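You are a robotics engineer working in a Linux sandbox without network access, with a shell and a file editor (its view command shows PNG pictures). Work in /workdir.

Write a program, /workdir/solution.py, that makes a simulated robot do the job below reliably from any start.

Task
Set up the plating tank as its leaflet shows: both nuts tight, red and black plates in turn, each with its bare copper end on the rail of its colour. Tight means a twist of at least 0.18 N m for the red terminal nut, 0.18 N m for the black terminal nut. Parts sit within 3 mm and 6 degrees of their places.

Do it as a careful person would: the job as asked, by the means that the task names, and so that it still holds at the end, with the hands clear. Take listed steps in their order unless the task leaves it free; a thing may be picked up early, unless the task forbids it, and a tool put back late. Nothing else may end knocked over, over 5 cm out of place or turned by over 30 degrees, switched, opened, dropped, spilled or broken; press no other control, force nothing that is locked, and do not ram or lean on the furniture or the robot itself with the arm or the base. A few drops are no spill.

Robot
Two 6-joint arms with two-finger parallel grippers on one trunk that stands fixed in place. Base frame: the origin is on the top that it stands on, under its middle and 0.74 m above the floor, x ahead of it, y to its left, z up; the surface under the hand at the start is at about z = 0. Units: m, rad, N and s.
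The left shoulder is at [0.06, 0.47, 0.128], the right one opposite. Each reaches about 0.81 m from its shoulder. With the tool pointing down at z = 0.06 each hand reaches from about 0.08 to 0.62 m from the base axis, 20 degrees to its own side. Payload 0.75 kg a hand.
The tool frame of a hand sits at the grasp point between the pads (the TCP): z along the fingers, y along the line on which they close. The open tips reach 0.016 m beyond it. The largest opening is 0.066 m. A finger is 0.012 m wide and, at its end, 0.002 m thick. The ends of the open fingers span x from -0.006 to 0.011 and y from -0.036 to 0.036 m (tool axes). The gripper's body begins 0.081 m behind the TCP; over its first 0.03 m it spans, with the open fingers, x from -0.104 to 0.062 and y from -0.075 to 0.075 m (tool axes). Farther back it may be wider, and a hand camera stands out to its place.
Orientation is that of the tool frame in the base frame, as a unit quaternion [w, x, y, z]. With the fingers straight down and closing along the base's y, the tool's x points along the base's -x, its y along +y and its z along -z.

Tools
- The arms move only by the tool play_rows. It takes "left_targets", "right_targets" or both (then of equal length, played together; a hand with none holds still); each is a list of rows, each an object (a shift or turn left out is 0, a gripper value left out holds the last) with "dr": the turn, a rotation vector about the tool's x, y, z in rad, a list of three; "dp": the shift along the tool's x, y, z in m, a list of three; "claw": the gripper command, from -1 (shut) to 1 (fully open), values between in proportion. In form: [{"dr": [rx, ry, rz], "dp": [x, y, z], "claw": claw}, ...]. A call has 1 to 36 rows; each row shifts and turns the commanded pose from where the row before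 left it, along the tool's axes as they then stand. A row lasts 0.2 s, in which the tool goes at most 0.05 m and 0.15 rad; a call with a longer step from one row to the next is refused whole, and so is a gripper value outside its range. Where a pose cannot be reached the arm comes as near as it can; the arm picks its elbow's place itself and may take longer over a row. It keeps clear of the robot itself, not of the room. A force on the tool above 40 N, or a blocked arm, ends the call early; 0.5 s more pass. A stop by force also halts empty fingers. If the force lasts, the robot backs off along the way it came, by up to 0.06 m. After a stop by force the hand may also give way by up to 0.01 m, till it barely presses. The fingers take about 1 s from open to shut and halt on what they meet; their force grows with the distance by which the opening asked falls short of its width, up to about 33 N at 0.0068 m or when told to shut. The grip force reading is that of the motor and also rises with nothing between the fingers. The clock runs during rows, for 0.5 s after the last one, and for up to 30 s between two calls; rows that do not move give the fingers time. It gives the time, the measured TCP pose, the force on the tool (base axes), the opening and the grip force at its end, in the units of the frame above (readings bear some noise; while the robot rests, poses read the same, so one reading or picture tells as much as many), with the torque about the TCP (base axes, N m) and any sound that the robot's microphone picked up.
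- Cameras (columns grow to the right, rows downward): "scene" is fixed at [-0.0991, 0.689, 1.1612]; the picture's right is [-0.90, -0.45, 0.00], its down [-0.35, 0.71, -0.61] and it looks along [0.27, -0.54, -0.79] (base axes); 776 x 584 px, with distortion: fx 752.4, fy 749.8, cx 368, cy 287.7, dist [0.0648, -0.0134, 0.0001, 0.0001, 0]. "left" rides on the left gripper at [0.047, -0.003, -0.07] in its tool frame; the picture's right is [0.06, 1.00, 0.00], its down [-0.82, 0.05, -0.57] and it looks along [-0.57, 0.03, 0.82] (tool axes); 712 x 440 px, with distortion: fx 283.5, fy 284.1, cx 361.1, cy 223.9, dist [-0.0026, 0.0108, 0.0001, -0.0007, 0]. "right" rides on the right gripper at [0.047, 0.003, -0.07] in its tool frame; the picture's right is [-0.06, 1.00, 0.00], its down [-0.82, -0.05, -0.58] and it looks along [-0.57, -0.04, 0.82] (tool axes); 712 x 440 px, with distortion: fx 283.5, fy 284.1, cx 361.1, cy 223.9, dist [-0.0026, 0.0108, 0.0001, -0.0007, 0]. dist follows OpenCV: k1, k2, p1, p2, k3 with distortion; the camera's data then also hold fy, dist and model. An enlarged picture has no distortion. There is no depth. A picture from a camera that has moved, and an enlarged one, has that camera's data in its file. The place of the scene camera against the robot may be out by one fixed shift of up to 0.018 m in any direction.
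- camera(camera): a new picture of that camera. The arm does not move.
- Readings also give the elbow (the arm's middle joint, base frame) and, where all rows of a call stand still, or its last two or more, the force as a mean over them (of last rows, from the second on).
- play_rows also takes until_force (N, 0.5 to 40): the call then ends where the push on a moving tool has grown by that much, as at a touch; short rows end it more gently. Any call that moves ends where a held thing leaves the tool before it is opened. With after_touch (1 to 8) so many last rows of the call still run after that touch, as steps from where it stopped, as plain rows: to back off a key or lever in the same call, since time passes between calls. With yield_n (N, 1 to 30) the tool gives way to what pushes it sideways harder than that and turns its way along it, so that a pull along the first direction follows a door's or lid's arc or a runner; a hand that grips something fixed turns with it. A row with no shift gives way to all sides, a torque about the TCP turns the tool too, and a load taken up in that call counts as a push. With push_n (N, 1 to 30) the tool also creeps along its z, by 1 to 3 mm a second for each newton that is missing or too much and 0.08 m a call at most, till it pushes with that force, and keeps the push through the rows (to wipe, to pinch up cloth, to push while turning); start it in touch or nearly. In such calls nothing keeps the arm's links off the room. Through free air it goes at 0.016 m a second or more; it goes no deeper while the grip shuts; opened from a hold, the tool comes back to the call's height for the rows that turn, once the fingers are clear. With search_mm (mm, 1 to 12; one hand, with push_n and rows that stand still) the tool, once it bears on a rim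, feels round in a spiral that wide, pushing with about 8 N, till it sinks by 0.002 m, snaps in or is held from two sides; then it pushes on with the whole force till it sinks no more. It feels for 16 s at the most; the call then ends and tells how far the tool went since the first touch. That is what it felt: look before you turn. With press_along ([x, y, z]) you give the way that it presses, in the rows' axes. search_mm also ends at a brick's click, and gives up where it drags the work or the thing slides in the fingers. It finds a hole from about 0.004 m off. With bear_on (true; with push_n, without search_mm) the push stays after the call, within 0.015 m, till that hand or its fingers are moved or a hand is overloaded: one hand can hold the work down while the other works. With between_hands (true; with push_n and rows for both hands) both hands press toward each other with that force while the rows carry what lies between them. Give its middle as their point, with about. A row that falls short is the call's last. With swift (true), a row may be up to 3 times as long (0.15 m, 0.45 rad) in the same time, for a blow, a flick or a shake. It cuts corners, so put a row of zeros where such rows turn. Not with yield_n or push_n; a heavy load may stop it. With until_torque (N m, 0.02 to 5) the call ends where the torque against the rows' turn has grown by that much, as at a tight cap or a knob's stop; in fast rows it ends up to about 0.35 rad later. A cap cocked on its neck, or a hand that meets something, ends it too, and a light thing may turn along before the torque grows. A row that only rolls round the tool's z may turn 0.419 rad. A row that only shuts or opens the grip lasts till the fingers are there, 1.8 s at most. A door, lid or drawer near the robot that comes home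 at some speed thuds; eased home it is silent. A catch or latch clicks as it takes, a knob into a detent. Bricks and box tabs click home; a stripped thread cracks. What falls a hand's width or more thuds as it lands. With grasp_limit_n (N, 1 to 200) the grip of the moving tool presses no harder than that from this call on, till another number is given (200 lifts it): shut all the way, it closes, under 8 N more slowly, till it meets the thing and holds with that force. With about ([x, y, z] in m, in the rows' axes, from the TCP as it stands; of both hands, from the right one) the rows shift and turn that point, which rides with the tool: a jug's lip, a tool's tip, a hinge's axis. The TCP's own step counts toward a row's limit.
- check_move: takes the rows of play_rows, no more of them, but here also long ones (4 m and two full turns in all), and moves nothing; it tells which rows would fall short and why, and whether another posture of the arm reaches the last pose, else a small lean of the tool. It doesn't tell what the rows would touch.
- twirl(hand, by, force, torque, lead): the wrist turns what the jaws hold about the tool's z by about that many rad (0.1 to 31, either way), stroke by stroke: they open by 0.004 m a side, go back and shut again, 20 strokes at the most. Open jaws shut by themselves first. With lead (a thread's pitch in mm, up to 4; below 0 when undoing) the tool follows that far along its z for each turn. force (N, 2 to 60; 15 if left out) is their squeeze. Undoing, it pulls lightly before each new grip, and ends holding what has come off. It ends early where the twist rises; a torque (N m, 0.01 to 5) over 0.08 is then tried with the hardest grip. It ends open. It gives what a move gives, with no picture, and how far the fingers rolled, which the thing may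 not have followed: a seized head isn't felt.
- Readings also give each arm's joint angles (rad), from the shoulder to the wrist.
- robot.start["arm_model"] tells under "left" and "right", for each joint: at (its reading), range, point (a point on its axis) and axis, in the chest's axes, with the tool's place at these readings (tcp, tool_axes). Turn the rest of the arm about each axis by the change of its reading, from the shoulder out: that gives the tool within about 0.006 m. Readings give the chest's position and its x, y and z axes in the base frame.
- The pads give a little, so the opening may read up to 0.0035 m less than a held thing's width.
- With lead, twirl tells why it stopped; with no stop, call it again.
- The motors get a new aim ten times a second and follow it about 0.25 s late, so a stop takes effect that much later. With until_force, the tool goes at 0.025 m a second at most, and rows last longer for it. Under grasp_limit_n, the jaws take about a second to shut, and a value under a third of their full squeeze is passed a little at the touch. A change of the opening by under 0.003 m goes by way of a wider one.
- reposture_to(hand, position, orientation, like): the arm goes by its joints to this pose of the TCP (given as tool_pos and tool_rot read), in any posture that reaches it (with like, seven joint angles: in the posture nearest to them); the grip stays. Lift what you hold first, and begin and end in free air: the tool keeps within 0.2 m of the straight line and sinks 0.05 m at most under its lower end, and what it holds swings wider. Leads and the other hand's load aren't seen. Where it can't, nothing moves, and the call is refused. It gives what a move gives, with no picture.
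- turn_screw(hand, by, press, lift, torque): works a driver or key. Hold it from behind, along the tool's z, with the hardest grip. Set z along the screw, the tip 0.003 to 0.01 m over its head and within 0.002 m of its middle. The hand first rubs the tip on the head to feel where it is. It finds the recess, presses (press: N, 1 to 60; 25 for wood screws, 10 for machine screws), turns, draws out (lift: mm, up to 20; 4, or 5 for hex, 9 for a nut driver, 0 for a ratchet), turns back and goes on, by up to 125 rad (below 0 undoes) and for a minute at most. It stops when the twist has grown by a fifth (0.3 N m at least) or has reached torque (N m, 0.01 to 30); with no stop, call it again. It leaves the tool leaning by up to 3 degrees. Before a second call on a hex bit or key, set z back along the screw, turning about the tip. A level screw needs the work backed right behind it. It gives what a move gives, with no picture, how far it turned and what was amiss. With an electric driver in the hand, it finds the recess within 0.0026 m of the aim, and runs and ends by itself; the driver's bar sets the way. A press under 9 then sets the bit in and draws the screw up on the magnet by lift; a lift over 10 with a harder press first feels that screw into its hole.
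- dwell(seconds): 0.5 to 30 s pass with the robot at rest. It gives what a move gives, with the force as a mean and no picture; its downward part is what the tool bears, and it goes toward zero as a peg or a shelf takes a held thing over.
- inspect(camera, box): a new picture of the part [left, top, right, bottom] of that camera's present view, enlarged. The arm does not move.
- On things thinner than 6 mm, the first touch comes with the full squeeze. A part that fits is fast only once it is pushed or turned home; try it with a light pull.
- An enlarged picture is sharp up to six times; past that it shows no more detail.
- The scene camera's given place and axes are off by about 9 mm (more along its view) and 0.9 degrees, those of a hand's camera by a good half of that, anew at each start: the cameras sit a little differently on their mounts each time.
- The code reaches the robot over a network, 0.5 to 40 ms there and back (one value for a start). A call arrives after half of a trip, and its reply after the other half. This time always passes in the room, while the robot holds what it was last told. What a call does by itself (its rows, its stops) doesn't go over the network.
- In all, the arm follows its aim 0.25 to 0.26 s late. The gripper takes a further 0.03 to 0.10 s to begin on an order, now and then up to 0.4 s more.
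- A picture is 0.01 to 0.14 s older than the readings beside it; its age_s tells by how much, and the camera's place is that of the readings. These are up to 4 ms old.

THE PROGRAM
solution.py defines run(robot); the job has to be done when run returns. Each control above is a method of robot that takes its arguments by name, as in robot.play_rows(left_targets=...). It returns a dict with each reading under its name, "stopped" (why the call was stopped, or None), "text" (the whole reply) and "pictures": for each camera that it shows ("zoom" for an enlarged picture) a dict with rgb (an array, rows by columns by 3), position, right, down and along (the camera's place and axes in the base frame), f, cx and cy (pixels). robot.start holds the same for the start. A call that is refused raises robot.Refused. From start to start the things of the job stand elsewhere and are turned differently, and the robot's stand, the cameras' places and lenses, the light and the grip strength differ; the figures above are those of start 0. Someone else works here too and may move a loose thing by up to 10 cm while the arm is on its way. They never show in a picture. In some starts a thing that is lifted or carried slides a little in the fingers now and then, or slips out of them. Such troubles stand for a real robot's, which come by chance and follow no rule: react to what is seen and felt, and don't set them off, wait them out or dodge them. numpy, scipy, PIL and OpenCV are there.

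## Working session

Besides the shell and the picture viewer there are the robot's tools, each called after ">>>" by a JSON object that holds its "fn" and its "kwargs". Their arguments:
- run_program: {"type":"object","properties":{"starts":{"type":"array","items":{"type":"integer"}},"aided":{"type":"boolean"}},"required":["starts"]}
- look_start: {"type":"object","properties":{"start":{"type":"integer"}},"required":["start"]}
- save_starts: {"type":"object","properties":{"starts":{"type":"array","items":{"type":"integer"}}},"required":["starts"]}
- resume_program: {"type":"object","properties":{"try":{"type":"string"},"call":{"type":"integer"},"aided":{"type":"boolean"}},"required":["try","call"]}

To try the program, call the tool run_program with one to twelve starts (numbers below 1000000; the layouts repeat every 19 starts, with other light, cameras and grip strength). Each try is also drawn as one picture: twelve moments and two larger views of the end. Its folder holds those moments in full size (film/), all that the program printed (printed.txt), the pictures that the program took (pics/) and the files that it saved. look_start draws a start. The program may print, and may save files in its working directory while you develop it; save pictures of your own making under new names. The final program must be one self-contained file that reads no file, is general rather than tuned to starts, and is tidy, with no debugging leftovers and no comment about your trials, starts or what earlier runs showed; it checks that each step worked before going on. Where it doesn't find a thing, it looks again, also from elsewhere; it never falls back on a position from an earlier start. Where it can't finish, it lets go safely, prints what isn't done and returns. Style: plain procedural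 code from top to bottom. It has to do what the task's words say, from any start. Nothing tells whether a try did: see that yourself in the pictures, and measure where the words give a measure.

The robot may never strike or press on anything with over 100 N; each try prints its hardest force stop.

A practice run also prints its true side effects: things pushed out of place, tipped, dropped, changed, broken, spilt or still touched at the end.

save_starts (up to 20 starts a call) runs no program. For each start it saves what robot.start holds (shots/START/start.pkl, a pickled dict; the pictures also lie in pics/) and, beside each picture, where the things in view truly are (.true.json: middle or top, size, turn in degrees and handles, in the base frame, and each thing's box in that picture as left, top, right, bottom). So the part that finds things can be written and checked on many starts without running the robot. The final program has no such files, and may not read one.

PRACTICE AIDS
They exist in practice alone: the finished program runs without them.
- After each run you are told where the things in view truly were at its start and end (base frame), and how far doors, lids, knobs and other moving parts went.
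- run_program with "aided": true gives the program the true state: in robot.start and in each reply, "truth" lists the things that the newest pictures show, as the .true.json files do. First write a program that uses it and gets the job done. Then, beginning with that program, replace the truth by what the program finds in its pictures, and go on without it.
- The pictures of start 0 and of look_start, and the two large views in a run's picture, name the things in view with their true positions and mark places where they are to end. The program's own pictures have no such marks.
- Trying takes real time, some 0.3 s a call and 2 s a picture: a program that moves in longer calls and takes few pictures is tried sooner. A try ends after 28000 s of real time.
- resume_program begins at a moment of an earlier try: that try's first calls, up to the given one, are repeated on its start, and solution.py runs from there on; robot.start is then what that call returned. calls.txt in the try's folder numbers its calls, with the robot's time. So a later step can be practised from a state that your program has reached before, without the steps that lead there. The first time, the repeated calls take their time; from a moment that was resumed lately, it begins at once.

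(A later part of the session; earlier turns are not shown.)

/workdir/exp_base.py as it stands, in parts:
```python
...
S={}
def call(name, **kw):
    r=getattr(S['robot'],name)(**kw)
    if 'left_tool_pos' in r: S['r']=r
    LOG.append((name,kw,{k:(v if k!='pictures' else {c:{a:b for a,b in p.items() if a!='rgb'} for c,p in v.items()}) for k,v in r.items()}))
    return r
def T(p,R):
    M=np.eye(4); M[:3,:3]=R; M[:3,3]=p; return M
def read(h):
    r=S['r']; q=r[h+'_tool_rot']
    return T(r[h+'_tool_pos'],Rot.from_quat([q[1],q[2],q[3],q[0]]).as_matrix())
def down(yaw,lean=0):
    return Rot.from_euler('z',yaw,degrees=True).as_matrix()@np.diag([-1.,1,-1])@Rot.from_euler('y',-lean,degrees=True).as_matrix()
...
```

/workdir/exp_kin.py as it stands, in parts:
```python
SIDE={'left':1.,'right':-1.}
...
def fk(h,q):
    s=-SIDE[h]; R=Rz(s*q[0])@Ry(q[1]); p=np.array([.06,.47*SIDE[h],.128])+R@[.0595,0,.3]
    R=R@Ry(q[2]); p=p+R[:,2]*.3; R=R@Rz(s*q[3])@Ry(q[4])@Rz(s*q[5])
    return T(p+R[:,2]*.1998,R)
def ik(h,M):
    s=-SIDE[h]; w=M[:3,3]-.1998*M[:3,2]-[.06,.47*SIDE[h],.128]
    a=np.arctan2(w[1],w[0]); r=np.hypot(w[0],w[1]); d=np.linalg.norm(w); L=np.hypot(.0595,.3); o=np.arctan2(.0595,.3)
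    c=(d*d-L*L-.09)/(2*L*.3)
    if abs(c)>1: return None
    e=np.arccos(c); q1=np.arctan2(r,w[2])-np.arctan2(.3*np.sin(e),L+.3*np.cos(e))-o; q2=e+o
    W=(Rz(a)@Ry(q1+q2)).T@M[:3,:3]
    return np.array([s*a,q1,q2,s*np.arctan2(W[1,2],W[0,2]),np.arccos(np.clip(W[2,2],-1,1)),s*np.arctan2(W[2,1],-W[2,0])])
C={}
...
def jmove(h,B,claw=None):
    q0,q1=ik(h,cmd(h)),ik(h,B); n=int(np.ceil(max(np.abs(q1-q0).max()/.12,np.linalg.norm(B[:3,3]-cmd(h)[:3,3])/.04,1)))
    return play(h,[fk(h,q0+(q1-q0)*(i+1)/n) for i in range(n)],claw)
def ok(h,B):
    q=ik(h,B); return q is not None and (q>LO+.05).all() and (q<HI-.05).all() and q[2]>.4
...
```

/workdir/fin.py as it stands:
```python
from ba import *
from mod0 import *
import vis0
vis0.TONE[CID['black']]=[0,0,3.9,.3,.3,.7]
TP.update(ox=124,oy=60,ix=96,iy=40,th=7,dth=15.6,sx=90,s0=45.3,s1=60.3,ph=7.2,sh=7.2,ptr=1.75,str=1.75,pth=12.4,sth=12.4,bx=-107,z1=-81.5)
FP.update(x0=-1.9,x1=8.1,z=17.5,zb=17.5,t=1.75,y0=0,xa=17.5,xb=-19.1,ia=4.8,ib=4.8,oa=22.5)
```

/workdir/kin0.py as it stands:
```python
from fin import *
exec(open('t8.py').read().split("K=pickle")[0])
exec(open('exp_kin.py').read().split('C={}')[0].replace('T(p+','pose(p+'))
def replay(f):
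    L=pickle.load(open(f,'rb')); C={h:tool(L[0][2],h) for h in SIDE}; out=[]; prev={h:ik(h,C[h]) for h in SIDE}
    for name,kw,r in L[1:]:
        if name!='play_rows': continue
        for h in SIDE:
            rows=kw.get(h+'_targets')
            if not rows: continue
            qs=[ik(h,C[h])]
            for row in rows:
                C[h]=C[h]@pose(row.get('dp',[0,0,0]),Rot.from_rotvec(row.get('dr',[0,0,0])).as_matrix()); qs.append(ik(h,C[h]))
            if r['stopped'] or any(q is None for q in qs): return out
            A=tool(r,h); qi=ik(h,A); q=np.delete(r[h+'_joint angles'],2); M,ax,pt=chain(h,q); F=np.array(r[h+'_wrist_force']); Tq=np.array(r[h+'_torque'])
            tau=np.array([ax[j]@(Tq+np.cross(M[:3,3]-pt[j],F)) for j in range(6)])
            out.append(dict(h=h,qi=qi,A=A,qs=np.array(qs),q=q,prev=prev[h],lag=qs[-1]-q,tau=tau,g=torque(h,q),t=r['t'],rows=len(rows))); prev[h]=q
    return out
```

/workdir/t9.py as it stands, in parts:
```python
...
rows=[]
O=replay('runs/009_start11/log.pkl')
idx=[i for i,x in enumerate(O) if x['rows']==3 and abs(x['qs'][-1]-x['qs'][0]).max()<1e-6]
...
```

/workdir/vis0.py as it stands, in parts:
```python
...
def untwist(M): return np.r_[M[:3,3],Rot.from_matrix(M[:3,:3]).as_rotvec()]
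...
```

```bash
cd /workdir; export OMP_NUM_THREADS=1 OPENBLAS_NUM_THREADS=1
cat > t10.py <<'E'
from kin0 import *
O=replay('runs/009_start11/log.pkl'); O2=replay('runs/009_start5/log.pkl')
idx=[i for i,x in enumerate(O) if x['rows']==3 and abs(x['qs'][-1]-x['qs'][0]).max()<1e-6]
for i0 in idx[:1]:
  for OO in (O,O2):
    o=OO[i0:i0+42]; C=[fk(x['h'],x['qs'][-1]) for x in o]; c=np.array([untwist(inv(C[0])@M) for M in C]); q=np.array([untwist(inv(C[0])@x['A']) for x in o])
    for j in range(6): print('c',' '.join('%3d'%round(v) for v in (c[:,j])*1000)); print('q',' '.join('%3d'%round(v) for v in (q[:,j]-c[:,j])*1000)); print()
    print('====')
E
python t10.py; head -30 runs/009_start11/calls.txt | cut -c1-260
```

```text
c   0   0   3   6   9  12  15  16  14  12   8   5   2  -1  -4  -7 -10 -11 -12 -12  -9  -7  -4  -2   0   2   5   6   7   8   8   8   6   3   1  -2  -4  -4  -5  -5  -5  -4
q   1   1  -1  -2  -3  -2  -2  -2  -1   0   2   3   3   4   3   5   3   3   3   3   2   0  -1   0   1   0   0   0  -1   0   0  -1   1   1   2   2   2   2   2   2   1   1

c   0   0   0   0  -1  -1  -1  -1   1   2   2   2   2   3   3   3   4   3   2   3   2   1   0  -2  -3  -5  -5  -4  -3  -3  -4  -5  -3  -2  -1   0   1   1   2   2   3   5
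q  -2  -2  -1   1   0   1   1   1   0  -1  -1   0  -1   0   0   0   0   0   0   0   1   2   2   3   3   3   2   2   0   0   1   1   0  -1  -2  -1  -1  -1  -1  -1  -1  -2

c   0   0   2   5   7   9  11  14  16  16  14  11   9   7   4   2   0  -3  -5  -8 -10 -12 -15 -14 -14 -14 -11  -9  -7  -4  -2   1   3   5   8  10  12  12  12  12  11  11
q   3   3   2   0  -1  -3  -3  -4  -4  -3   0   2   4   5   5   5   4   4   4   5   4   5   4   3   1  -1  -1  -3  -5  -5  -5  -5  -5  -5  -5  -5  -5  -3  -3  -2   0   2

c   0   0  -7 -14 -22 -29 -37 -46 -51 -50 -42 -35 -27 -20 -13  -6   1  14  23  28  33  39  44  43  42  40  33  20   6  -3  -8 -14 -19 -24 -29 -34 -39 -31 -24 -16 -12 -13
q  -2  -2   1   4   8  13  15  18  19  14   4  -1  -5 -12  -7 -12  -9 -12 -11  -8  -3  -9  -4  -3   4   5   5  10  20  17  18  20  21  16  17  18  19  11  10   6   2   3

c   0   0  12  23  35  47  58  58  54  47  35  24  12   1 -11 -23 -35 -38 -38 -35 -32 -29 -25 -17  -9  -1  11  13  16  16  12   9   6   3  -1  -4  -7  -5  -4  -2   2   9
q   2   2  -4  -3  -9  -9 -10  -8  -6  -5   3   6   8   9  13  13  13   8  12   9   4   7   3  -1   1  -3  -7  -3 -10  -8  -8  -9 -10  -7  -5  -6  -5  -9  -4  -4  -2  -3

c   0   0   0  -1  -1  -1  -1   0  -5  -4  -4  -4  -3  -3  -3  -2  -2  -3  -4  -5   3   7   7   7   7   7   7   7   8   9  10  11   2  -6 -10  -9  -9 -10 -11 -12 -13 -14
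q   0   0  -2  -1  -3  -3  -3  -4   1   0   2   0  -1   1   1   2   2   5   0   1  -5  -7  -7  -3  -5  -1  -1  -3  -4  -5  -4  -5   4  12   8   3  -1   2   3   2   3   4

====
c   0   0   3   6   9  12  15  16  14  12   8   5   2  -1  -4  -7 -10 -11 -12 -12  -9  -7  -4  -2   0   2   5   6   7   8   8   8   6   3   1  -2  -4  -4  -5  -5  -5  -4
q  -1  -1  -3  -3  -3  -2  -3  -2   0   0   1   1   2   3   3   2   2   2   2   2   0  -1  -2  -2  -1  -1  -2  -1  -2  -2  -2  -1   0   1   1   1   1   1   0   0  -1  -1

c   0   0   0   0  -1  -1  -1  -1   1   2   2   2   2   3   3   3   4   3   2   3   2   1   0  -2  -3  -5  -5  -4  -3  -3  -4  -5  -3  -2  -1   0   1   1   2   2   3   5
q   1   1   1   1   0   1   0   0  -1  -2  -2  -2   0   0   0   0   1   0   1   1   1   2   2   2   2   3   2   0   0   0   1   0   0  -2  -1  -2  -1  -1  -2  -1  -2  -2

c   0   0   2   5   7   9  11  14  16  16  14  11   9   7   4   2   0  -3  -5  -8 -10 -12 -15 -14 -14 -14 -11  -9  -7  -4  -2   1   3   5   8  10  12  12  12  12  11  11
q  -3  -3  -3  -3  -3  -3  -4  -3  -3  -2   1   3   5   7   6   6   6   7   7   8   7   6   7   6   5   2   0  -3  -2  -3  -4  -4  -3  -3  -3  -4  -4  -2  -2   0   1   2

c   0   0  -7 -14 -22 -29 -37 -46 -51 -50 -42 -35 -27 -20 -13  -6   1  14  23  28  33  39  44  43  42  40  33  20   6  -3  -8 -14 -19 -24 -29 -34 -39 -31 -24 -16 -12 -13
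q   2   2   5   6   6   7   9   2   3   6  -4 -11 -17 -24 -19 -24 -19 -24 -23 -26 -23 -23 -24 -19 -20 -11   1   6   4   7   2   4   1   2   9   6   5  -3  -4 -10 -12 -11

c   0   0  12  23  35  47  58  58  54  47  35  24  12   1 -11 -23 -35 -38 -38 -35 -32 -29 -25 -17  -9  -1  11  13  16  16  12   9   6   3  -1  -4  -7  -5  -4  -2   2   9
q  -4  -4 -16 -11 -15 -13 -12  -9  -8  -3  -1  -2  10  13   9  13  13  12  10   7   4   9   3   3  -1  -1  -5  -9  -6 -10  -8  -7  -8  -7  -7  -4  -5  -9  -6  -8  -6  -1

c   0   0   0  -1  -1  -1  -1   0  -5  -4  -4  -4  -3  -3  -3  -2  -2  -3  -4  -5   3   7   7   7   7   7   7   7   8   9  10  11   2  -6 -10  -9  -9 -10 -11 -12 -13 -14
q   4   4   4  -1  -1  -1  -1   2   7   0   0  -2  -3  -5   3   0   0  -1   0   1  -5  -9  -5  -1  -1  -1  -1  -1   0  -1   0  -1   4  14   6   3   1   2   5   4   3   4

====
1 2.2 s play_rows
2 3.3 s play_rows
3 4.0 s play_rows
4 4.7 s play_rows
5 5.5 s play_rows
6 6.2 s play_rows
7 6.9 s play_rows
8 7.6 s play_rows
9 8.4 s play_rows
10 9.1 s play_rows
11 9.9 s play_rows
12 10.6 s play_rows
13 11.4 s play_rows
14 12.1 s play_rows
15 12.8 s play_rows
16 13.6 s play_rows
17 14.4 s play_rows
18 15.1 s play_rows
19 15.8 s play_rows
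20 16.5 s play_rows
21 17.3 s play_rows
22 18.0 s play_rows
23 18.7 s play_rows
24 19.4 s play_rows
25 20.3 s play_rows
26 21.0 s play_rows
27 21.7 s play_rows
28 22.4 s play_rows
29 23.2 s play_rows
30 24.0 s play_rows
```

```bash
cd /workdir; cat > e6.py <<'E'
DATA=[]
def snap(h,tag,box=[118,0,594,294]):
    r=call('inspect',camera=h,box=box); z=r['pictures']['zoom']
    DATA.append((h,tag,z,{k:v for k,v in S['r'].items() if k!='pictures'}))
def cam_pose(p,yaw,lean):
    R=down(yaw,lean); return T(np.array(p)-R@[.047,0,-.07],R)
VIEWS={'left':[((.27,.16,.42),0,-27),((.27,.16,.42),0,5),((.30,.45,.44),0,5),((.30,.45,.44),0,-27)],'right':[((.27,-.16,.42),0,-27),((.27,-.16,.42),0,5),((.28,-.36,.44),0,-10)]}
def main(robot):
    jmove('right',T([.25,-.42,.3],down(0)))
    for h in VIEWS:
        for p,yaw,lean in VIEWS[h]:
            B=cam_pose(p,yaw,lean); assert ok(h,B); jmove(h,B); snap(h,'S')
        jmove(h,T([.25,.42*SIDE[h],.3],down(0)))
    pickle.dump(DATA,open('data.pkl','wb'))
E
cat exp_base.py exp_kin.py e6.py > solution.py; python - <<'E'
exec(open('/workdir/solution.py').read())
for h in VIEWS:
    for v in VIEWS[h]: print(h,ik(h,cam_pose(*v)),ok(h,cam_pose(*v)))
import pickle
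print({str(np.round(pickle.load(open(f'/workdir/shots/{s}/start.pkl','rb'))['arm_model']['left']['joints'][1]['point'] if 0 else 0,3)) for s in range(19)})
r=pickle.load(open(f'/workdir/shots/3/start.pkl','rb')); print(r['arm_model']['left']); print(r.keys())
E
```

```text
left [0.7841 0.3913 0.7251 0.4525 2.3185 1.0458] False
left [ 0.901   0.2675  0.7727 -0.0769  2.0459  0.8639] True
left [ 0.0725 -0.1606  1.2468 -0.0068  1.9683  0.0695] True
left [0.0586 0.0049 1.2026 0.0396 2.4043 0.0815] False
right [0.7841 0.3913 0.7251 0.4525 2.3185 1.0458] False
right [ 0.901   0.2675  0.7727 -0.0769  2.0459  0.8639] True
right [ 0.3639 -0.0718  1.2012  0.0751  2.1742  0.4015] False
{'0'}
{'at': [0.87808, 0.13666, 0.0, 1.35699, 0.00175, 1.66906, 0.87493], 'range': [[-3.05433, 3.05433], [-1.81514, 1.22173], [0.0, 0.0], [0.03491, 3.10669], [-3.05433, 3.05433], [-1.8326, 2.19911], [-3.05433, 3.05433]], 'point': [[0.06, 0.47, -0.048], [0.06, 0.47, 0.0], [0.06, 0.47, 0.0], [0.1238, 0.3932, 0.2891], [0.2511, 0.2397, 0.3046], [0.3148, 0.163, 0.3123], [0.3132, 0.1646, 0.2076]], 'axis': [[0.0, 0.0, -1.0], [0.7695, 0.6386, 0.0], [0.0, 0.0, 0.0], [0.7695, 0.6386, 0.0], [-0.6367, 0.7672, -0.0772], [0.7696, 0.6385, -0.0017], [0.0147, -0.015, 0.9998]], 'slides': [False, False, False, False, False, False, False], 'tcp': [0.3119, 0.166, 0.1126], 'tool_axes': [[-0.9999, 0.0024, 0.0139], [0.0026, 0.9999, 0.015], [-0.0139, 0.015, -0.9998]]}
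dict_keys(['stopped', 'text', 't', 'left_tool_pos', 'left_tool_rot', 'left_wrist_force', 'left_torque', 'left_gripper_width', 'left_finger_force', 'left_joint angles', 'left_elbow', 'right_tool_pos', 'right_tool_rot', 'right_wrist_force', 'right_torque', 'right_gripper_width', 'right_finger_force', 'right_joint angles', 'right_elbow', 'chest position', 'chest axes', 'pictures', 'arm_model'])
```

```bash
cd /workdir; python - <<'E'
import re
s=open('e6.py').read()
s=re.sub(r"VIEWS=.*","VIEWS={'left':[((.28,.14,.42),90,-22),((.31,.33,.44),90,-17),((.33,.53,.44),-90,-17)],'right':[((.28,-.14,.42),-90,-25),((.29,-.31,.44),-90,-17)]}",s)
open('e6.py','w').write(s)
E
cat exp_base.py exp_kin.py e6.py > solution.py; python - <<'E'
exec(open('/workdir/solution.py').read())
for h in VIEWS:
    for v in VIEWS[h]: print(h,ik(h,cam_pose(*v)),ok(h,cam_pose(*v)),cam_pose(*v)[:3,3])
import pickle
print({str(pickle.load(open(f'/workdir/shots/{s}/start.pkl','rb'))['arm_model']['left']['point'][1]) for s in range(19)})
E
```

```text
left [ 0.8243 -0.0706  1.3322  0.2573  1.591   2.4379] True [0.28   0.1574 0.3375]
left [ 0.2246 -0.2603  1.4299  0.3049  1.8898  1.9036] True [0.31   0.3545 0.3593]
left [ 0.0846 -0.2136  1.3852 -0.3226  1.9762 -1.6134] True [0.33   0.5055 0.3593]
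right [ 0.8131 -0.0889  1.3701  0.2949  1.5354  2.4221] True [ 0.28   -0.153   0.3367]
right [ 0.3235 -0.3042  1.4695  0.294   1.8669  1.9961] True [ 0.29   -0.3345  0.3593]
{'[0.06, 0.47, 0.0]'}
```

>>> {"fn": "run_program", "kwargs": {"starts": [0,1,2,3,4,5,6,7,8,9]}}

```text
start 0: the program ran to its end; ended at 27 s after 13 calls; force stops 0; side effects: none; picture: runs/010_start0/film.png
truly, at the start (base frame, m): plating tank middle [0.268, -0.053, 0.054], turned -153.0 degrees; air sparger middle [0.319, 0.217, 0.069], turned 0.0 degrees; red bus rail middle [0.369, 0.367, 0.016], turned -159.0 degrees; black bus rail middle [0.355, 0.287, 0.023], turned 0.0 degrees; anode plate middle [0.365, -0.237, 0.062], turned -114.0 degrees; cathode plate middle [0.312, -0.354, 0.062], turned -114.0 degrees; anode plate middle [0.351, -0.266, 0.062], turned -114.0 degrees; cathode plate middle [0.299, -0.383, 0.062], turned -114.0 degrees; anode plate middle [0.338, -0.295, 0.062], turned -114.0 degrees; cathode plate middle [0.286, -0.412, 0.062], turned -114.0 degrees; anode plate middle [0.325, -0.325, 0.062], turned -114.0 degrees; immersion heater middle [0.395, 0.145, 0.053], turned -90.0 degrees; stem thermometer middle [0.34, 0.145, 0.053], turned -90.0 degrees; reference probe middle [0.29, 0.145, 0.053], turned -90.0 degrees; red terminal nut middle [0.468, 0.112, 0.009], turned 66.0 degrees; black terminal nut middle [0.53, 0.209, 0.009], turned -104.0 degrees
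truly, at the end (base frame, m): plating tank middle [0.268, -0.053, 0.054], turned -153.0 degrees; air sparger middle [0.319, 0.217, 0.069], turned 0.0 degrees; red bus rail middle [0.369, 0.367, 0.016], turned -159.0 degrees; black bus rail middle [0.355, 0.287, 0.023], turned 0.0 degrees; anode plate middle [0.365, -0.237, 0.062], turned -114.0 degrees; cathode plate middle [0.312, -0.354, 0.062], turned -114.0 degrees; anode plate middle [0.351, -0.266, 0.062], turned -114.0 degrees; cathode plate middle [0.299, -0.383, 0.062], turned -114.0 degrees; anode plate middle [0.338, -0.295, 0.062], turned -114.0 degrees; cathode plate middle [0.286, -0.412, 0.062], turned -114.0 degrees; anode plate middle [0.325, -0.325, 0.062], turned -114.0 degrees; immersion heater middle [0.395, 0.145, 0.053], turned -90.0 degrees; stem thermometer middle [0.34, 0.145, 0.053], turned -90.0 degrees; reference probe middle [0.29, 0.145, 0.053], turned -90.0 degrees; red terminal nut middle [0.468, 0.112, 0.009], turned 66.0 degrees; black terminal nut middle [0.53, 0.209, 0.009], turned -104.0 degrees

start 1: the program ran to its end; ended at 28 s after 13 calls; force stops 0; side effects: none; picture: runs/010_start1/film.png
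truly, at the start (base frame, m): plating tank middle [0.339, -0.001, 0.054], turned 115.0 degrees; air sparger middle [0.269, 0.267, 0.069], turned 0.0 degrees; red bus rail middle [0.377, 0.441, 0.007], turned -164.0 degrees; black bus rail middle [0.305, 0.337, 0.023], turned 0.0 degrees; anode plate middle [0.275, -0.188, 0.062], turned -96.0 degrees; cathode plate middle [0.262, -0.316, 0.062], turned -96.0 degrees; anode plate middle [0.272, -0.22, 0.062], turned -96.0 degrees; cathode plate middle [0.259, -0.348, 0.062], turned -96.0 degrees; anode plate middle [0.268, -0.252, 0.062], turned -96.0 degrees; cathode plate middle [0.256, -0.38, 0.062], turned -96.0 degrees; anode plate middle [0.265, -0.284, 0.062], turned -96.0 degrees; immersion heater middle [0.345, 0.195, 0.053], turned -90.0 degrees; stem thermometer middle [0.29, 0.195, 0.053], turned -90.0 degrees; reference probe middle [0.24, 0.195, 0.053], turned -90.0 degrees; red terminal nut middle [0.223, 0.396, 0.017], turned 147.0 degrees; black terminal nut middle [0.484, 0.358, 0.009], turned 95.0 degrees
truly, at the end (base frame, m): plating tank middle [0.339, -0.001, 0.054], turned 115.0 degrees; air sparger middle [0.269, 0.267, 0.069], turned 0.0 degrees; red bus rail middle [0.377, 0.441, 0.007], turned -164.0 degrees; black bus rail middle [0.305, 0.337, 0.023], turned 0.0 degrees; anode plate middle [0.275, -0.188, 0.062], turned -96.0 degrees; cathode plate middle [0.262, -0.316, 0.062], turned -96.0 degrees; anode plate middle [0.272, -0.22, 0.062], turned -96.0 degrees; cathode plate middle [0.259, -0.348, 0.062], turned -96.0 degrees; anode plate middle [0.268, -0.252, 0.062], turned -96.0 degrees; cathode plate middle [0.256, -0.38, 0.062], turned -96.0 degrees; anode plate middle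 [0.265, -0.284, 0.062], turned -96.0 degrees; immersion heater middle [0.345, 0.195, 0.053], turned -90.0 degrees; stem thermometer middle [0.29, 0.195, 0.053], turned -90.0 degrees; reference probe middle [0.24, 0.195, 0.053], turned -90.0 degrees; red terminal nut middle [0.223, 0.396, 0.017], turned 147.0 degrees; black terminal nut middle [0.484, 0.358, 0.009], turned 95.0 degrees

start 2: the program ran to its end; ended at 28 s after 13 calls; force stops 0; side effects: none; picture: runs/010_start2/film.png
truly, at the start (base frame, m): plating tank middle [0.363, 0.009, 0.054], turned -14.0 degrees; air sparger middle [0.314, 0.302, 0.069], turned -1.0 degrees; red bus rail middle [0.305, 0.499, 0.007], turned 8.0 degrees; black bus rail middle [0.35, 0.372, 0.023], turned -1.0 degrees; anode plate middle [0.309, -0.141, 0.062], turned -94.0 degrees; cathode plate middle [0.299, -0.268, 0.062], turned -94.0 degrees; anode plate middle [0.306, -0.172, 0.062], turned -94.0 degrees; cathode plate middle [0.296, -0.3, 0.062], turned -94.0 degrees; anode plate middle [0.304, -0.204, 0.062], turned -94.0 degrees; cathode plate middle [0.294, -0.332, 0.062], turned -94.0 degrees; anode plate middle [0.301, -0.236, 0.062], turned -94.0 degrees; immersion heater middle [0.389, 0.229, 0.053], turned -91.0 degrees; stem thermometer middle [0.334, 0.23, 0.053], turned -91.0 degrees; reference probe middle [0.284, 0.23, 0.053], turned -91.0 degrees; red terminal nut middle [0.471, 0.333, 0.017], turned 71.0 degrees; black terminal nut middle [0.54, 0.335, 0.009], turned 145.0 degrees
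truly, at the end (base frame, m): plating tank middle [0.363, 0.009, 0.054], turned -14.0 degrees; air sparger middle [0.314, 0.302, 0.069], turned -1.0 degrees; red bus rail middle [0.305, 0.499, 0.007], turned 8.0 degrees; black bus rail middle [0.35, 0.372, 0.023], turned -1.0 degrees; anode plate middle [0.309, -0.141, 0.062], turned -94.0 degrees; cathode plate middle [0.299, -0.268, 0.062], turned -94.0 degrees; anode plate middle [0.306, -0.172, 0.062], turned -94.0 degrees; cathode plate middle [0.296, -0.3, 0.062], turned -94.0 degrees; anode plate middle [0.304, -0.204, 0.062], turned -94.0 degrees; cathode plate middle [0.294, -0.332, 0.062], turned -94.0 degrees; anode plate middle [0.301, -0.236, 0.062], turned -94.0 degrees; immersion heater middle [0.389, 0.229, 0.053], turned -91.0 degrees; stem thermometer middle [0.334, 0.23, 0.053], turned -91.0 degrees; reference probe middle [0.284, 0.23, 0.053], turned -91.0 degrees; red terminal nut middle [0.471, 0.333, 0.017], turned 71.0 degrees; black terminal nut middle [0.54, 0.335, 0.009], turned 145.0 degrees

start 3: the program ran to its end; ended at 26 s after 13 calls; force stops 0; side effects: none; picture: runs/010_start3/film.png
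truly, at the start (base frame, m): plating tank middle [0.238, -0.023, 0.054], turned -16.0 degrees; air sparger middle [0.219, 0.267, 0.069], turned 0.0 degrees; red bus rail middle [0.255, 0.383, 0.023], turned 0.0 degrees; black bus rail middle [0.304, 0.416, 0.007], turned -3.0 degrees; anode plate middle [0.208, -0.188, 0.062], turned -107.0 degrees; cathode plate middle [0.172, -0.311, 0.062], turned -107.0 degrees; anode plate middle [0.199, -0.219, 0.062], turned -107.0 degrees; cathode plate middle [0.162, -0.342, 0.062], turned -107.0 degrees; anode plate middle [0.19, -0.25, 0.062], turned -107.0 degrees; cathode plate middle [0.153, -0.372, 0.062], turned -107.0 degrees; anode plate middle [0.181, -0.28, 0.062], turned -107.0 degrees; immersion heater middle [0.295, 0.195, 0.053], turned -90.0 degrees; stem thermometer middle [0.24, 0.195, 0.053], turned -90.0 degrees; reference probe middle [0.19, 0.195, 0.053], turned -90.0 degrees; red terminal nut middle [0.339, 0.109, 0.009], turned -162.0 degrees; black terminal nut middle [0.127, 0.109, 0.009], turned -74.0 degrees
truly, at the end (base frame, m): plating tank middle [0.238, -0.023, 0.054], turned -16.0 degrees; air sparger middle [0.219, 0.267, 0.069], turned 0.0 degrees; red bus rail middle [0.255, 0.383, 0.023], turned 0.0 degrees; black bus rail middle [0.304, 0.416, 0.007], turned -3.0 degrees; anode plate middle [0.208, -0.188, 0.062], turned -107.0 degrees; cathode plate middle [0.172, -0.311, 0.062], turned -107.0 degrees; anode plate middle [0.199, -0.219, 0.062], turned -107.0 degrees; cathode plate middle [0.162, -0.342, 0.062], turned -107.0 degrees; anode plate middle [0.19, -0.25, 0.062], turned -107.0 degrees; cathode plate middle [0.153, -0.372, 0.062], turned -107.0 degrees; anode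 plate middle [0.181, -0.28, 0.062], turned -107.0 degrees; immersion heater middle [0.295, 0.195, 0.053], turned -90.0 degrees; stem thermometer middle [0.24, 0.195, 0.053], turned -90.0 degrees; reference probe middle [0.19, 0.195, 0.053], turned -90.0 degrees; red terminal nut middle [0.339, 0.109, 0.009], turned -162.0 degrees; black terminal nut middle [0.127, 0.109, 0.009], turned -74.0 degrees

start 4: the program ran to its end; ended at 28 s after 13 calls; force stops 0; side effects: none; picture: runs/010_start4/film.png
truly, at the start (base frame, m): plating tank middle [0.328, 0.19, 0.054], turned 17.0 degrees; air sparger middle [0.31, 0.411, 0.069], turned 2.0 degrees; red bus rail middle [0.459, 0.508, 0.017], turned 176.0 degrees; black bus rail middle [0.287, 0.597, 0.007], turned -176.0 degrees; anode plate middle [0.27, -0.043, 0.062], turned -94.0 degrees; cathode plate middle [0.261, -0.17, 0.062], turned -94.0 degrees; anode plate middle [0.268, -0.075, 0.062], turned -94.0 degrees; cathode plate middle [0.259, -0.202, 0.062], turned -94.0 degrees; anode plate middle [0.266, -0.107, 0.062], turned -94.0 degrees; cathode plate middle [0.256, -0.234, 0.062], turned -94.0 degrees; anode plate middle [0.263, -0.139, 0.062], turned -94.0 degrees; immersion heater middle [0.389, 0.342, 0.053], turned -88.0 degrees; stem thermometer middle [0.334, 0.34, 0.053], turned -88.0 degrees; reference probe middle [0.284, 0.338, 0.053], turned -88.0 degrees; red terminal nut middle [0.227, 0.488, 0.017], turned -166.0 degrees; black terminal nut middle [0.542, 0.452, 0.009], turned 57.0 degrees
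truly, at the end (base frame, m): plating tank middle [0.328, 0.19, 0.054], turned 17.0 degrees; air sparger middle [0.31, 0.411, 0.069], turned 2.0 degrees; red bus rail middle [0.459, 0.508, 0.017], turned 176.0 degrees; black bus rail middle [0.287, 0.597, 0.007], turned -176.0 degrees; anode plate middle [0.27, -0.043, 0.062], turned -94.0 degrees; cathode plate middle [0.261, -0.17, 0.062], turned -94.0 degrees; anode plate middle [0.268, -0.075, 0.062], turned -94.0 degrees; cathode plate middle [0.259, -0.202, 0.062], turned -94.0 degrees; anode plate middle [0.266, -0.107, 0.062], turned -94.0 degrees; cathode plate middle [0.256, -0.234, 0.062], turned -94.0 degrees; anode plate middle [0.263, -0.139, 0.062], turned -94.0 degrees; immersion heater middle [0.389, 0.342, 0.053], turned -88.0 degrees; stem thermometer middle [0.334, 0.34, 0.053], turned -88.0 degrees; reference probe middle [0.284, 0.338, 0.053], turned -88.0 degrees; red terminal nut middle [0.227, 0.488, 0.017], turned -166.0 degrees; black terminal nut middle [0.542, 0.452, 0.009], turned 57.0 degrees

start 5: the program ran to its end; ended at 27 s after 13 calls; force stops 0; side effects: none; picture: runs/010_start5/film.png
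truly, at the start (base frame, m): plating tank middle [0.19, 0.135, 0.054], turned 168.0 degrees; air sparger middle [0.315, 0.421, 0.069], turned 6.0 degrees; red bus rail middle [0.274, 0.581, 0.012], turned -142.0 degrees; black bus rail middle [0.343, 0.494, 0.023], turned 6.0 degrees; anode plate middle [0.337, -0.017, 0.062], turned -101.0 degrees; cathode plate middle [0.311, -0.142, 0.062], turned -101.0 degrees; anode plate middle [0.33, -0.048, 0.062], turned -101.0 degrees; cathode plate middle [0.305, -0.174, 0.062], turned -101.0 degrees; anode plate middle [0.324, -0.08, 0.062], turned -101.0 degrees; cathode plate middle [0.299, -0.205, 0.062], turned -101.0 degrees; anode plate middle [0.318, -0.111, 0.062], turned -101.0 degrees; immersion heater middle [0.398, 0.357, 0.053], turned -84.0 degrees; stem thermometer middle [0.343, 0.351, 0.053], turned -84.0 degrees; reference probe middle [0.293, 0.346, 0.053], turned -84.0 degrees; red terminal nut middle [0.407, 0.104, 0.009], turned 164.0 degrees; black terminal nut middle [0.409, 0.192, 0.009], turned 142.0 degrees
truly, at the end (base frame, m): plating tank middle [0.19, 0.135, 0.054], turned 168.0 degrees; air sparger middle [0.315, 0.421, 0.069], turned 6.0 degrees; red bus rail middle [0.274, 0.581, 0.012], turned -142.0 degrees; black bus rail middle [0.343, 0.494, 0.023], turned 6.0 degrees; anode plate middle [0.337, -0.017, 0.062], turned -101.0 degrees; cathode plate middle [0.311, -0.142, 0.062], turned -101.0 degrees; anode plate middle [0.33, -0.048, 0.062], turned -101.0 degrees; cathode plate middle [0.305, -0.174, 0.062], turned -101.0 degrees; anode plate middle [0.324, -0.08, 0.062], turned -101.0 degrees; cathode plate middle [0.299, -0.205, 0.062], turned -101.0 degrees; anode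 plate middle [0.318, -0.111, 0.062], turned -101.0 degrees; immersion heater middle [0.398, 0.357, 0.053], turned -84.0 degrees; stem thermometer middle [0.343, 0.351, 0.053], turned -84.0 degrees; reference probe middle [0.293, 0.346, 0.053], turned -84.0 degrees; red terminal nut middle [0.407, 0.104, 0.009], turned 164.0 degrees; black terminal nut middle [0.409, 0.192, 0.009], turned 142.0 degrees

start 6: the program ran to its end; ended at 27 s after 13 calls; force stops 0; side effects: none; picture: runs/010_start6/film.png
truly, at the start (base frame, m): plating tank middle [0.263, -0.034, 0.054], turned -179.0 degrees; air sparger middle [0.318, 0.284, 0.069], turned 1.0 degrees; red bus rail middle [0.366, 0.477, 0.007], turned 163.0 degrees; black bus rail middle [0.353, 0.355, 0.023], turned 1.0 degrees; anode plate middle [0.272, -0.19, 0.062], turned -76.0 degrees; cathode plate middle [0.303, -0.314, 0.062], turned -76.0 degrees; anode plate middle [0.28, -0.221, 0.062], turned -76.0 degrees; cathode plate middle [0.311, -0.345, 0.062], turned -76.0 degrees; anode plate middle [0.288, -0.252, 0.062], turned -76.0 degrees; cathode plate middle [0.318, -0.376, 0.062], turned -76.0 degrees; anode plate middle [0.295, -0.283, 0.062], turned -76.0 degrees; immersion heater middle [0.396, 0.214, 0.053], turned -89.0 degrees; stem thermometer middle [0.341, 0.213, 0.053], turned -89.0 degrees; reference probe middle [0.291, 0.212, 0.053], turned -89.0 degrees; red terminal nut middle [0.464, 0.208, 0.017], turned 0.0 degrees; black terminal nut middle [0.512, 0.382, 0.013], turned -89.0 degrees
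truly, at the end (base frame, m): plating tank middle [0.263, -0.034, 0.054], turned -179.0 degrees; air sparger middle [0.318, 0.284, 0.069], turned 1.0 degrees; red bus rail middle [0.366, 0.477, 0.007], turned 163.0 degrees; black bus rail middle [0.353, 0.355, 0.023], turned 1.0 degrees; anode plate middle [0.272, -0.19, 0.062], turned -76.0 degrees; cathode plate middle [0.303, -0.314, 0.062], turned -76.0 degrees; anode plate middle [0.28, -0.221, 0.062], turned -76.0 degrees; cathode plate middle [0.311, -0.345, 0.062], turned -76.0 degrees; anode plate middle [0.288, -0.252, 0.062], turned -76.0 degrees; cathode plate middle [0.318, -0.376, 0.062], turned -76.0 degrees; anode plate middle [0.295, -0.283, 0.062], turned -76.0 degrees; immersion heater middle [0.396, 0.214, 0.053], turned -89.0 degrees; stem thermometer middle [0.341, 0.213, 0.053], turned -89.0 degrees; reference probe middle [0.291, 0.212, 0.053], turned -89.0 degrees; red terminal nut middle [0.464, 0.208, 0.017], turned 0.0 degrees; black terminal nut middle [0.512, 0.382, 0.013], turned -89.0 degrees

start 7: the program ran to its end; ended at 28 s after 13 calls; force stops 0; side effects: none; picture: runs/010_start7/film.png
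truly, at the start (base frame, m): plating tank middle [0.3, -0.104, 0.054], turned -88.0 degrees; air sparger middle [0.319, 0.167, 0.069], turned 0.0 degrees; red bus rail middle [0.44, 0.316, 0.012], turned 10.0 degrees; black bus rail middle [0.447, 0.108, 0.015], turned 97.0 degrees; anode plate middle [0.326, -0.283, 0.062], turned -89.0 degrees; cathode plate middle [0.328, -0.411, 0.062], turned -89.0 degrees; anode plate middle [0.327, -0.315, 0.062], turned -89.0 degrees; cathode plate middle [0.329, -0.443, 0.062], turned -89.0 degrees; anode plate middle [0.327, -0.347, 0.062], turned -89.0 degrees; cathode plate middle [0.329, -0.475, 0.062], turned -89.0 degrees; anode plate middle [0.328, -0.379, 0.062], turned -89.0 degrees; immersion heater middle [0.395, 0.095, 0.053], turned -90.0 degrees; stem thermometer middle [0.34, 0.095, 0.053], turned -90.0 degrees; reference probe middle [0.29, 0.095, 0.053], turned -90.0 degrees; red terminal nut middle [0.514, 0.254, 0.009], turned -169.0 degrees; black terminal nut middle [0.446, -0.117, 0.009], turned 48.0 degrees
truly, at the end (base frame, m): plating tank middle [0.3, -0.104, 0.054], turned -88.0 degrees; air sparger middle [0.319, 0.167, 0.069], turned 0.0 degrees; red bus rail middle [0.44, 0.316, 0.012], turned 10.0 degrees; black bus rail middle [0.447, 0.108, 0.015], turned 97.0 degrees; anode plate middle [0.326, -0.283, 0.062], turned -89.0 degrees; cathode plate middle [0.328, -0.411, 0.062], turned -89.0 degrees; anode plate middle [0.327, -0.315, 0.062], turned -89.0 degrees; cathode plate middle [0.329, -0.443, 0.062], turned -89.0 degrees; anode plate middle [0.327, -0.347, 0.062], turned -89.0 degrees; cathode plate middle [0.329, -0.475, 0.062], turned -89.0 degrees; anode plate middle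 [0.328, -0.379, 0.062], turned -89.0 degrees; immersion heater middle [0.395, 0.095, 0.053], turned -90.0 degrees; stem thermometer middle [0.34, 0.095, 0.053], turned -90.0 degrees; reference probe middle [0.29, 0.095, 0.053], turned -90.0 degrees; red terminal nut middle [0.514, 0.254, 0.009], turned -169.0 degrees; black terminal nut middle [0.446, -0.117, 0.009], turned 48.0 degrees

start 8: the program ran to its end; ended at 28 s after 13 calls; force stops 0; side effects: none; picture: runs/010_start8/film.png
truly, at the start (base frame, m): plating tank middle [0.225, 0.013, 0.054], turned -9.0 degrees; air sparger middle [0.27, 0.266, 0.069], turned -2.0 degrees; red bus rail middle [0.344, 0.451, 0.007], turned -6.0 degrees; black bus rail middle [0.233, 0.341, 0.021], turned 5.0 degrees; anode plate middle [0.244, -0.187, 0.062], turned -78.0 degrees; cathode plate middle [0.271, -0.312, 0.062], turned -78.0 degrees; anode plate middle [0.251, -0.218, 0.062], turned -78.0 degrees; cathode plate middle [0.277, -0.343, 0.062], turned -78.0 degrees; anode plate middle [0.258, -0.249, 0.062], turned -78.0 degrees; cathode plate middle [0.284, -0.375, 0.062], turned -78.0 degrees; anode plate middle [0.264, -0.281, 0.062], turned -78.0 degrees; immersion heater middle [0.343, 0.191, 0.053], turned -92.0 degrees; stem thermometer middle [0.288, 0.193, 0.053], turned -92.0 degrees; reference probe middle [0.239, 0.196, 0.053], turned -92.0 degrees; red terminal nut middle [0.433, 0.348, 0.017], turned -134.0 degrees; black terminal nut middle [0.19, 0.164, 0.011], turned 66.0 degrees
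truly, at the end (base frame, m): plating tank middle [0.225, 0.013, 0.054], turned -9.0 degrees; air sparger middle [0.27, 0.266, 0.069], turned -2.0 degrees; red bus rail middle [0.344, 0.451, 0.007], turned -6.0 degrees; black bus rail middle [0.233, 0.341, 0.021], turned 5.0 degrees; anode plate middle [0.244, -0.187, 0.062], turned -78.0 degrees; cathode plate middle [0.271, -0.312, 0.062], turned -78.0 degrees; anode plate middle [0.251, -0.218, 0.062], turned -78.0 degrees; cathode plate middle [0.277, -0.343, 0.062], turned -78.0 degrees; anode plate middle [0.258, -0.249, 0.062], turned -78.0 degrees; cathode plate middle [0.284, -0.375, 0.062], turned -78.0 degrees; anode plate middle [0.264, -0.281, 0.062], turned -78.0 degrees; immersion heater middle [0.343, 0.191, 0.053], turned -92.0 degrees; stem thermometer middle [0.288, 0.193, 0.053], turned -92.0 degrees; reference probe middle [0.239, 0.196, 0.053], turned -92.0 degrees; red terminal nut middle [0.433, 0.348, 0.017], turned -134.0 degrees; black terminal nut middle [0.19, 0.164, 0.011], turned 66.0 degrees

start 9: the program ran to its end; ended at 27 s after 13 calls; force stops 0; side effects: none; picture: runs/010_start9/film.png
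truly, at the start (base frame, m): plating tank middle [0.362, 0.05, 0.054], turned 105.0 degrees; air sparger middle [0.319, 0.317, 0.069], turned 0.0 degrees; red bus rail middle [0.381, 0.492, 0.007], turned 11.0 degrees; black bus rail middle [0.388, 0.409, 0.023], turned 164.0 degrees; anode plate middle [0.24, -0.14, 0.062], turned -85.0 degrees; cathode plate middle [0.251, -0.268, 0.062], turned -85.0 degrees; anode plate middle [0.242, -0.172, 0.062], turned -85.0 degrees; cathode plate middle [0.254, -0.299, 0.062], turned -85.0 degrees; anode plate middle [0.245, -0.204, 0.062], turned -85.0 degrees; cathode plate middle [0.257, -0.331, 0.062], turned -85.0 degrees; anode plate middle [0.248, -0.236, 0.062], turned -85.0 degrees; immersion heater middle [0.395, 0.245, 0.053], turned -90.0 degrees; stem thermometer middle [0.34, 0.245, 0.053], turned -90.0 degrees; reference probe middle [0.29, 0.245, 0.053], turned -90.0 degrees; red terminal nut middle [0.492, 0.068, 0.009], turned 36.0 degrees; black terminal nut middle [0.213, 0.158, 0.009], turned 29.0 degrees
truly, at the end (base frame, m): plating tank middle [0.362, 0.05, 0.054], turned 105.0 degrees; air sparger middle [0.319, 0.317, 0.069], turned 0.0 degrees; red bus rail middle [0.381, 0.492, 0.007], turned 11.0 degrees; black bus rail middle [0.388, 0.409, 0.023], turned 164.0 degrees; anode plate middle [0.24, -0.14, 0.062], turned -85.0 degrees; cathode plate middle [0.251, -0.268, 0.062], turned -85.0 degrees; anode plate middle [0.242, -0.172, 0.062], turned -85.0 degrees; cathode plate middle [0.254, -0.299, 0.062], turned -85.0 degrees; anode plate middle [0.245, -0.204, 0.062], turned -85.0 degrees; cathode plate middle [0.257, -0.331, 0.062], turned -85.0 degrees; anode plate middle [0.248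, -0.236, 0.062], turned -85.0 degrees; immersion heater middle [0.395, 0.245, 0.053], turned -90.0 degrees; stem thermometer middle [0.34, 0.245, 0.053], turned -90.0 degrees; reference probe middle [0.29, 0.245, 0.053], turned -90.0 degrees; red terminal nut middle [0.492, 0.068, 0.009], turned 36.0 degrees; black terminal nut middle [0.213, 0.158, 0.009], turned 29.0 degrees
```

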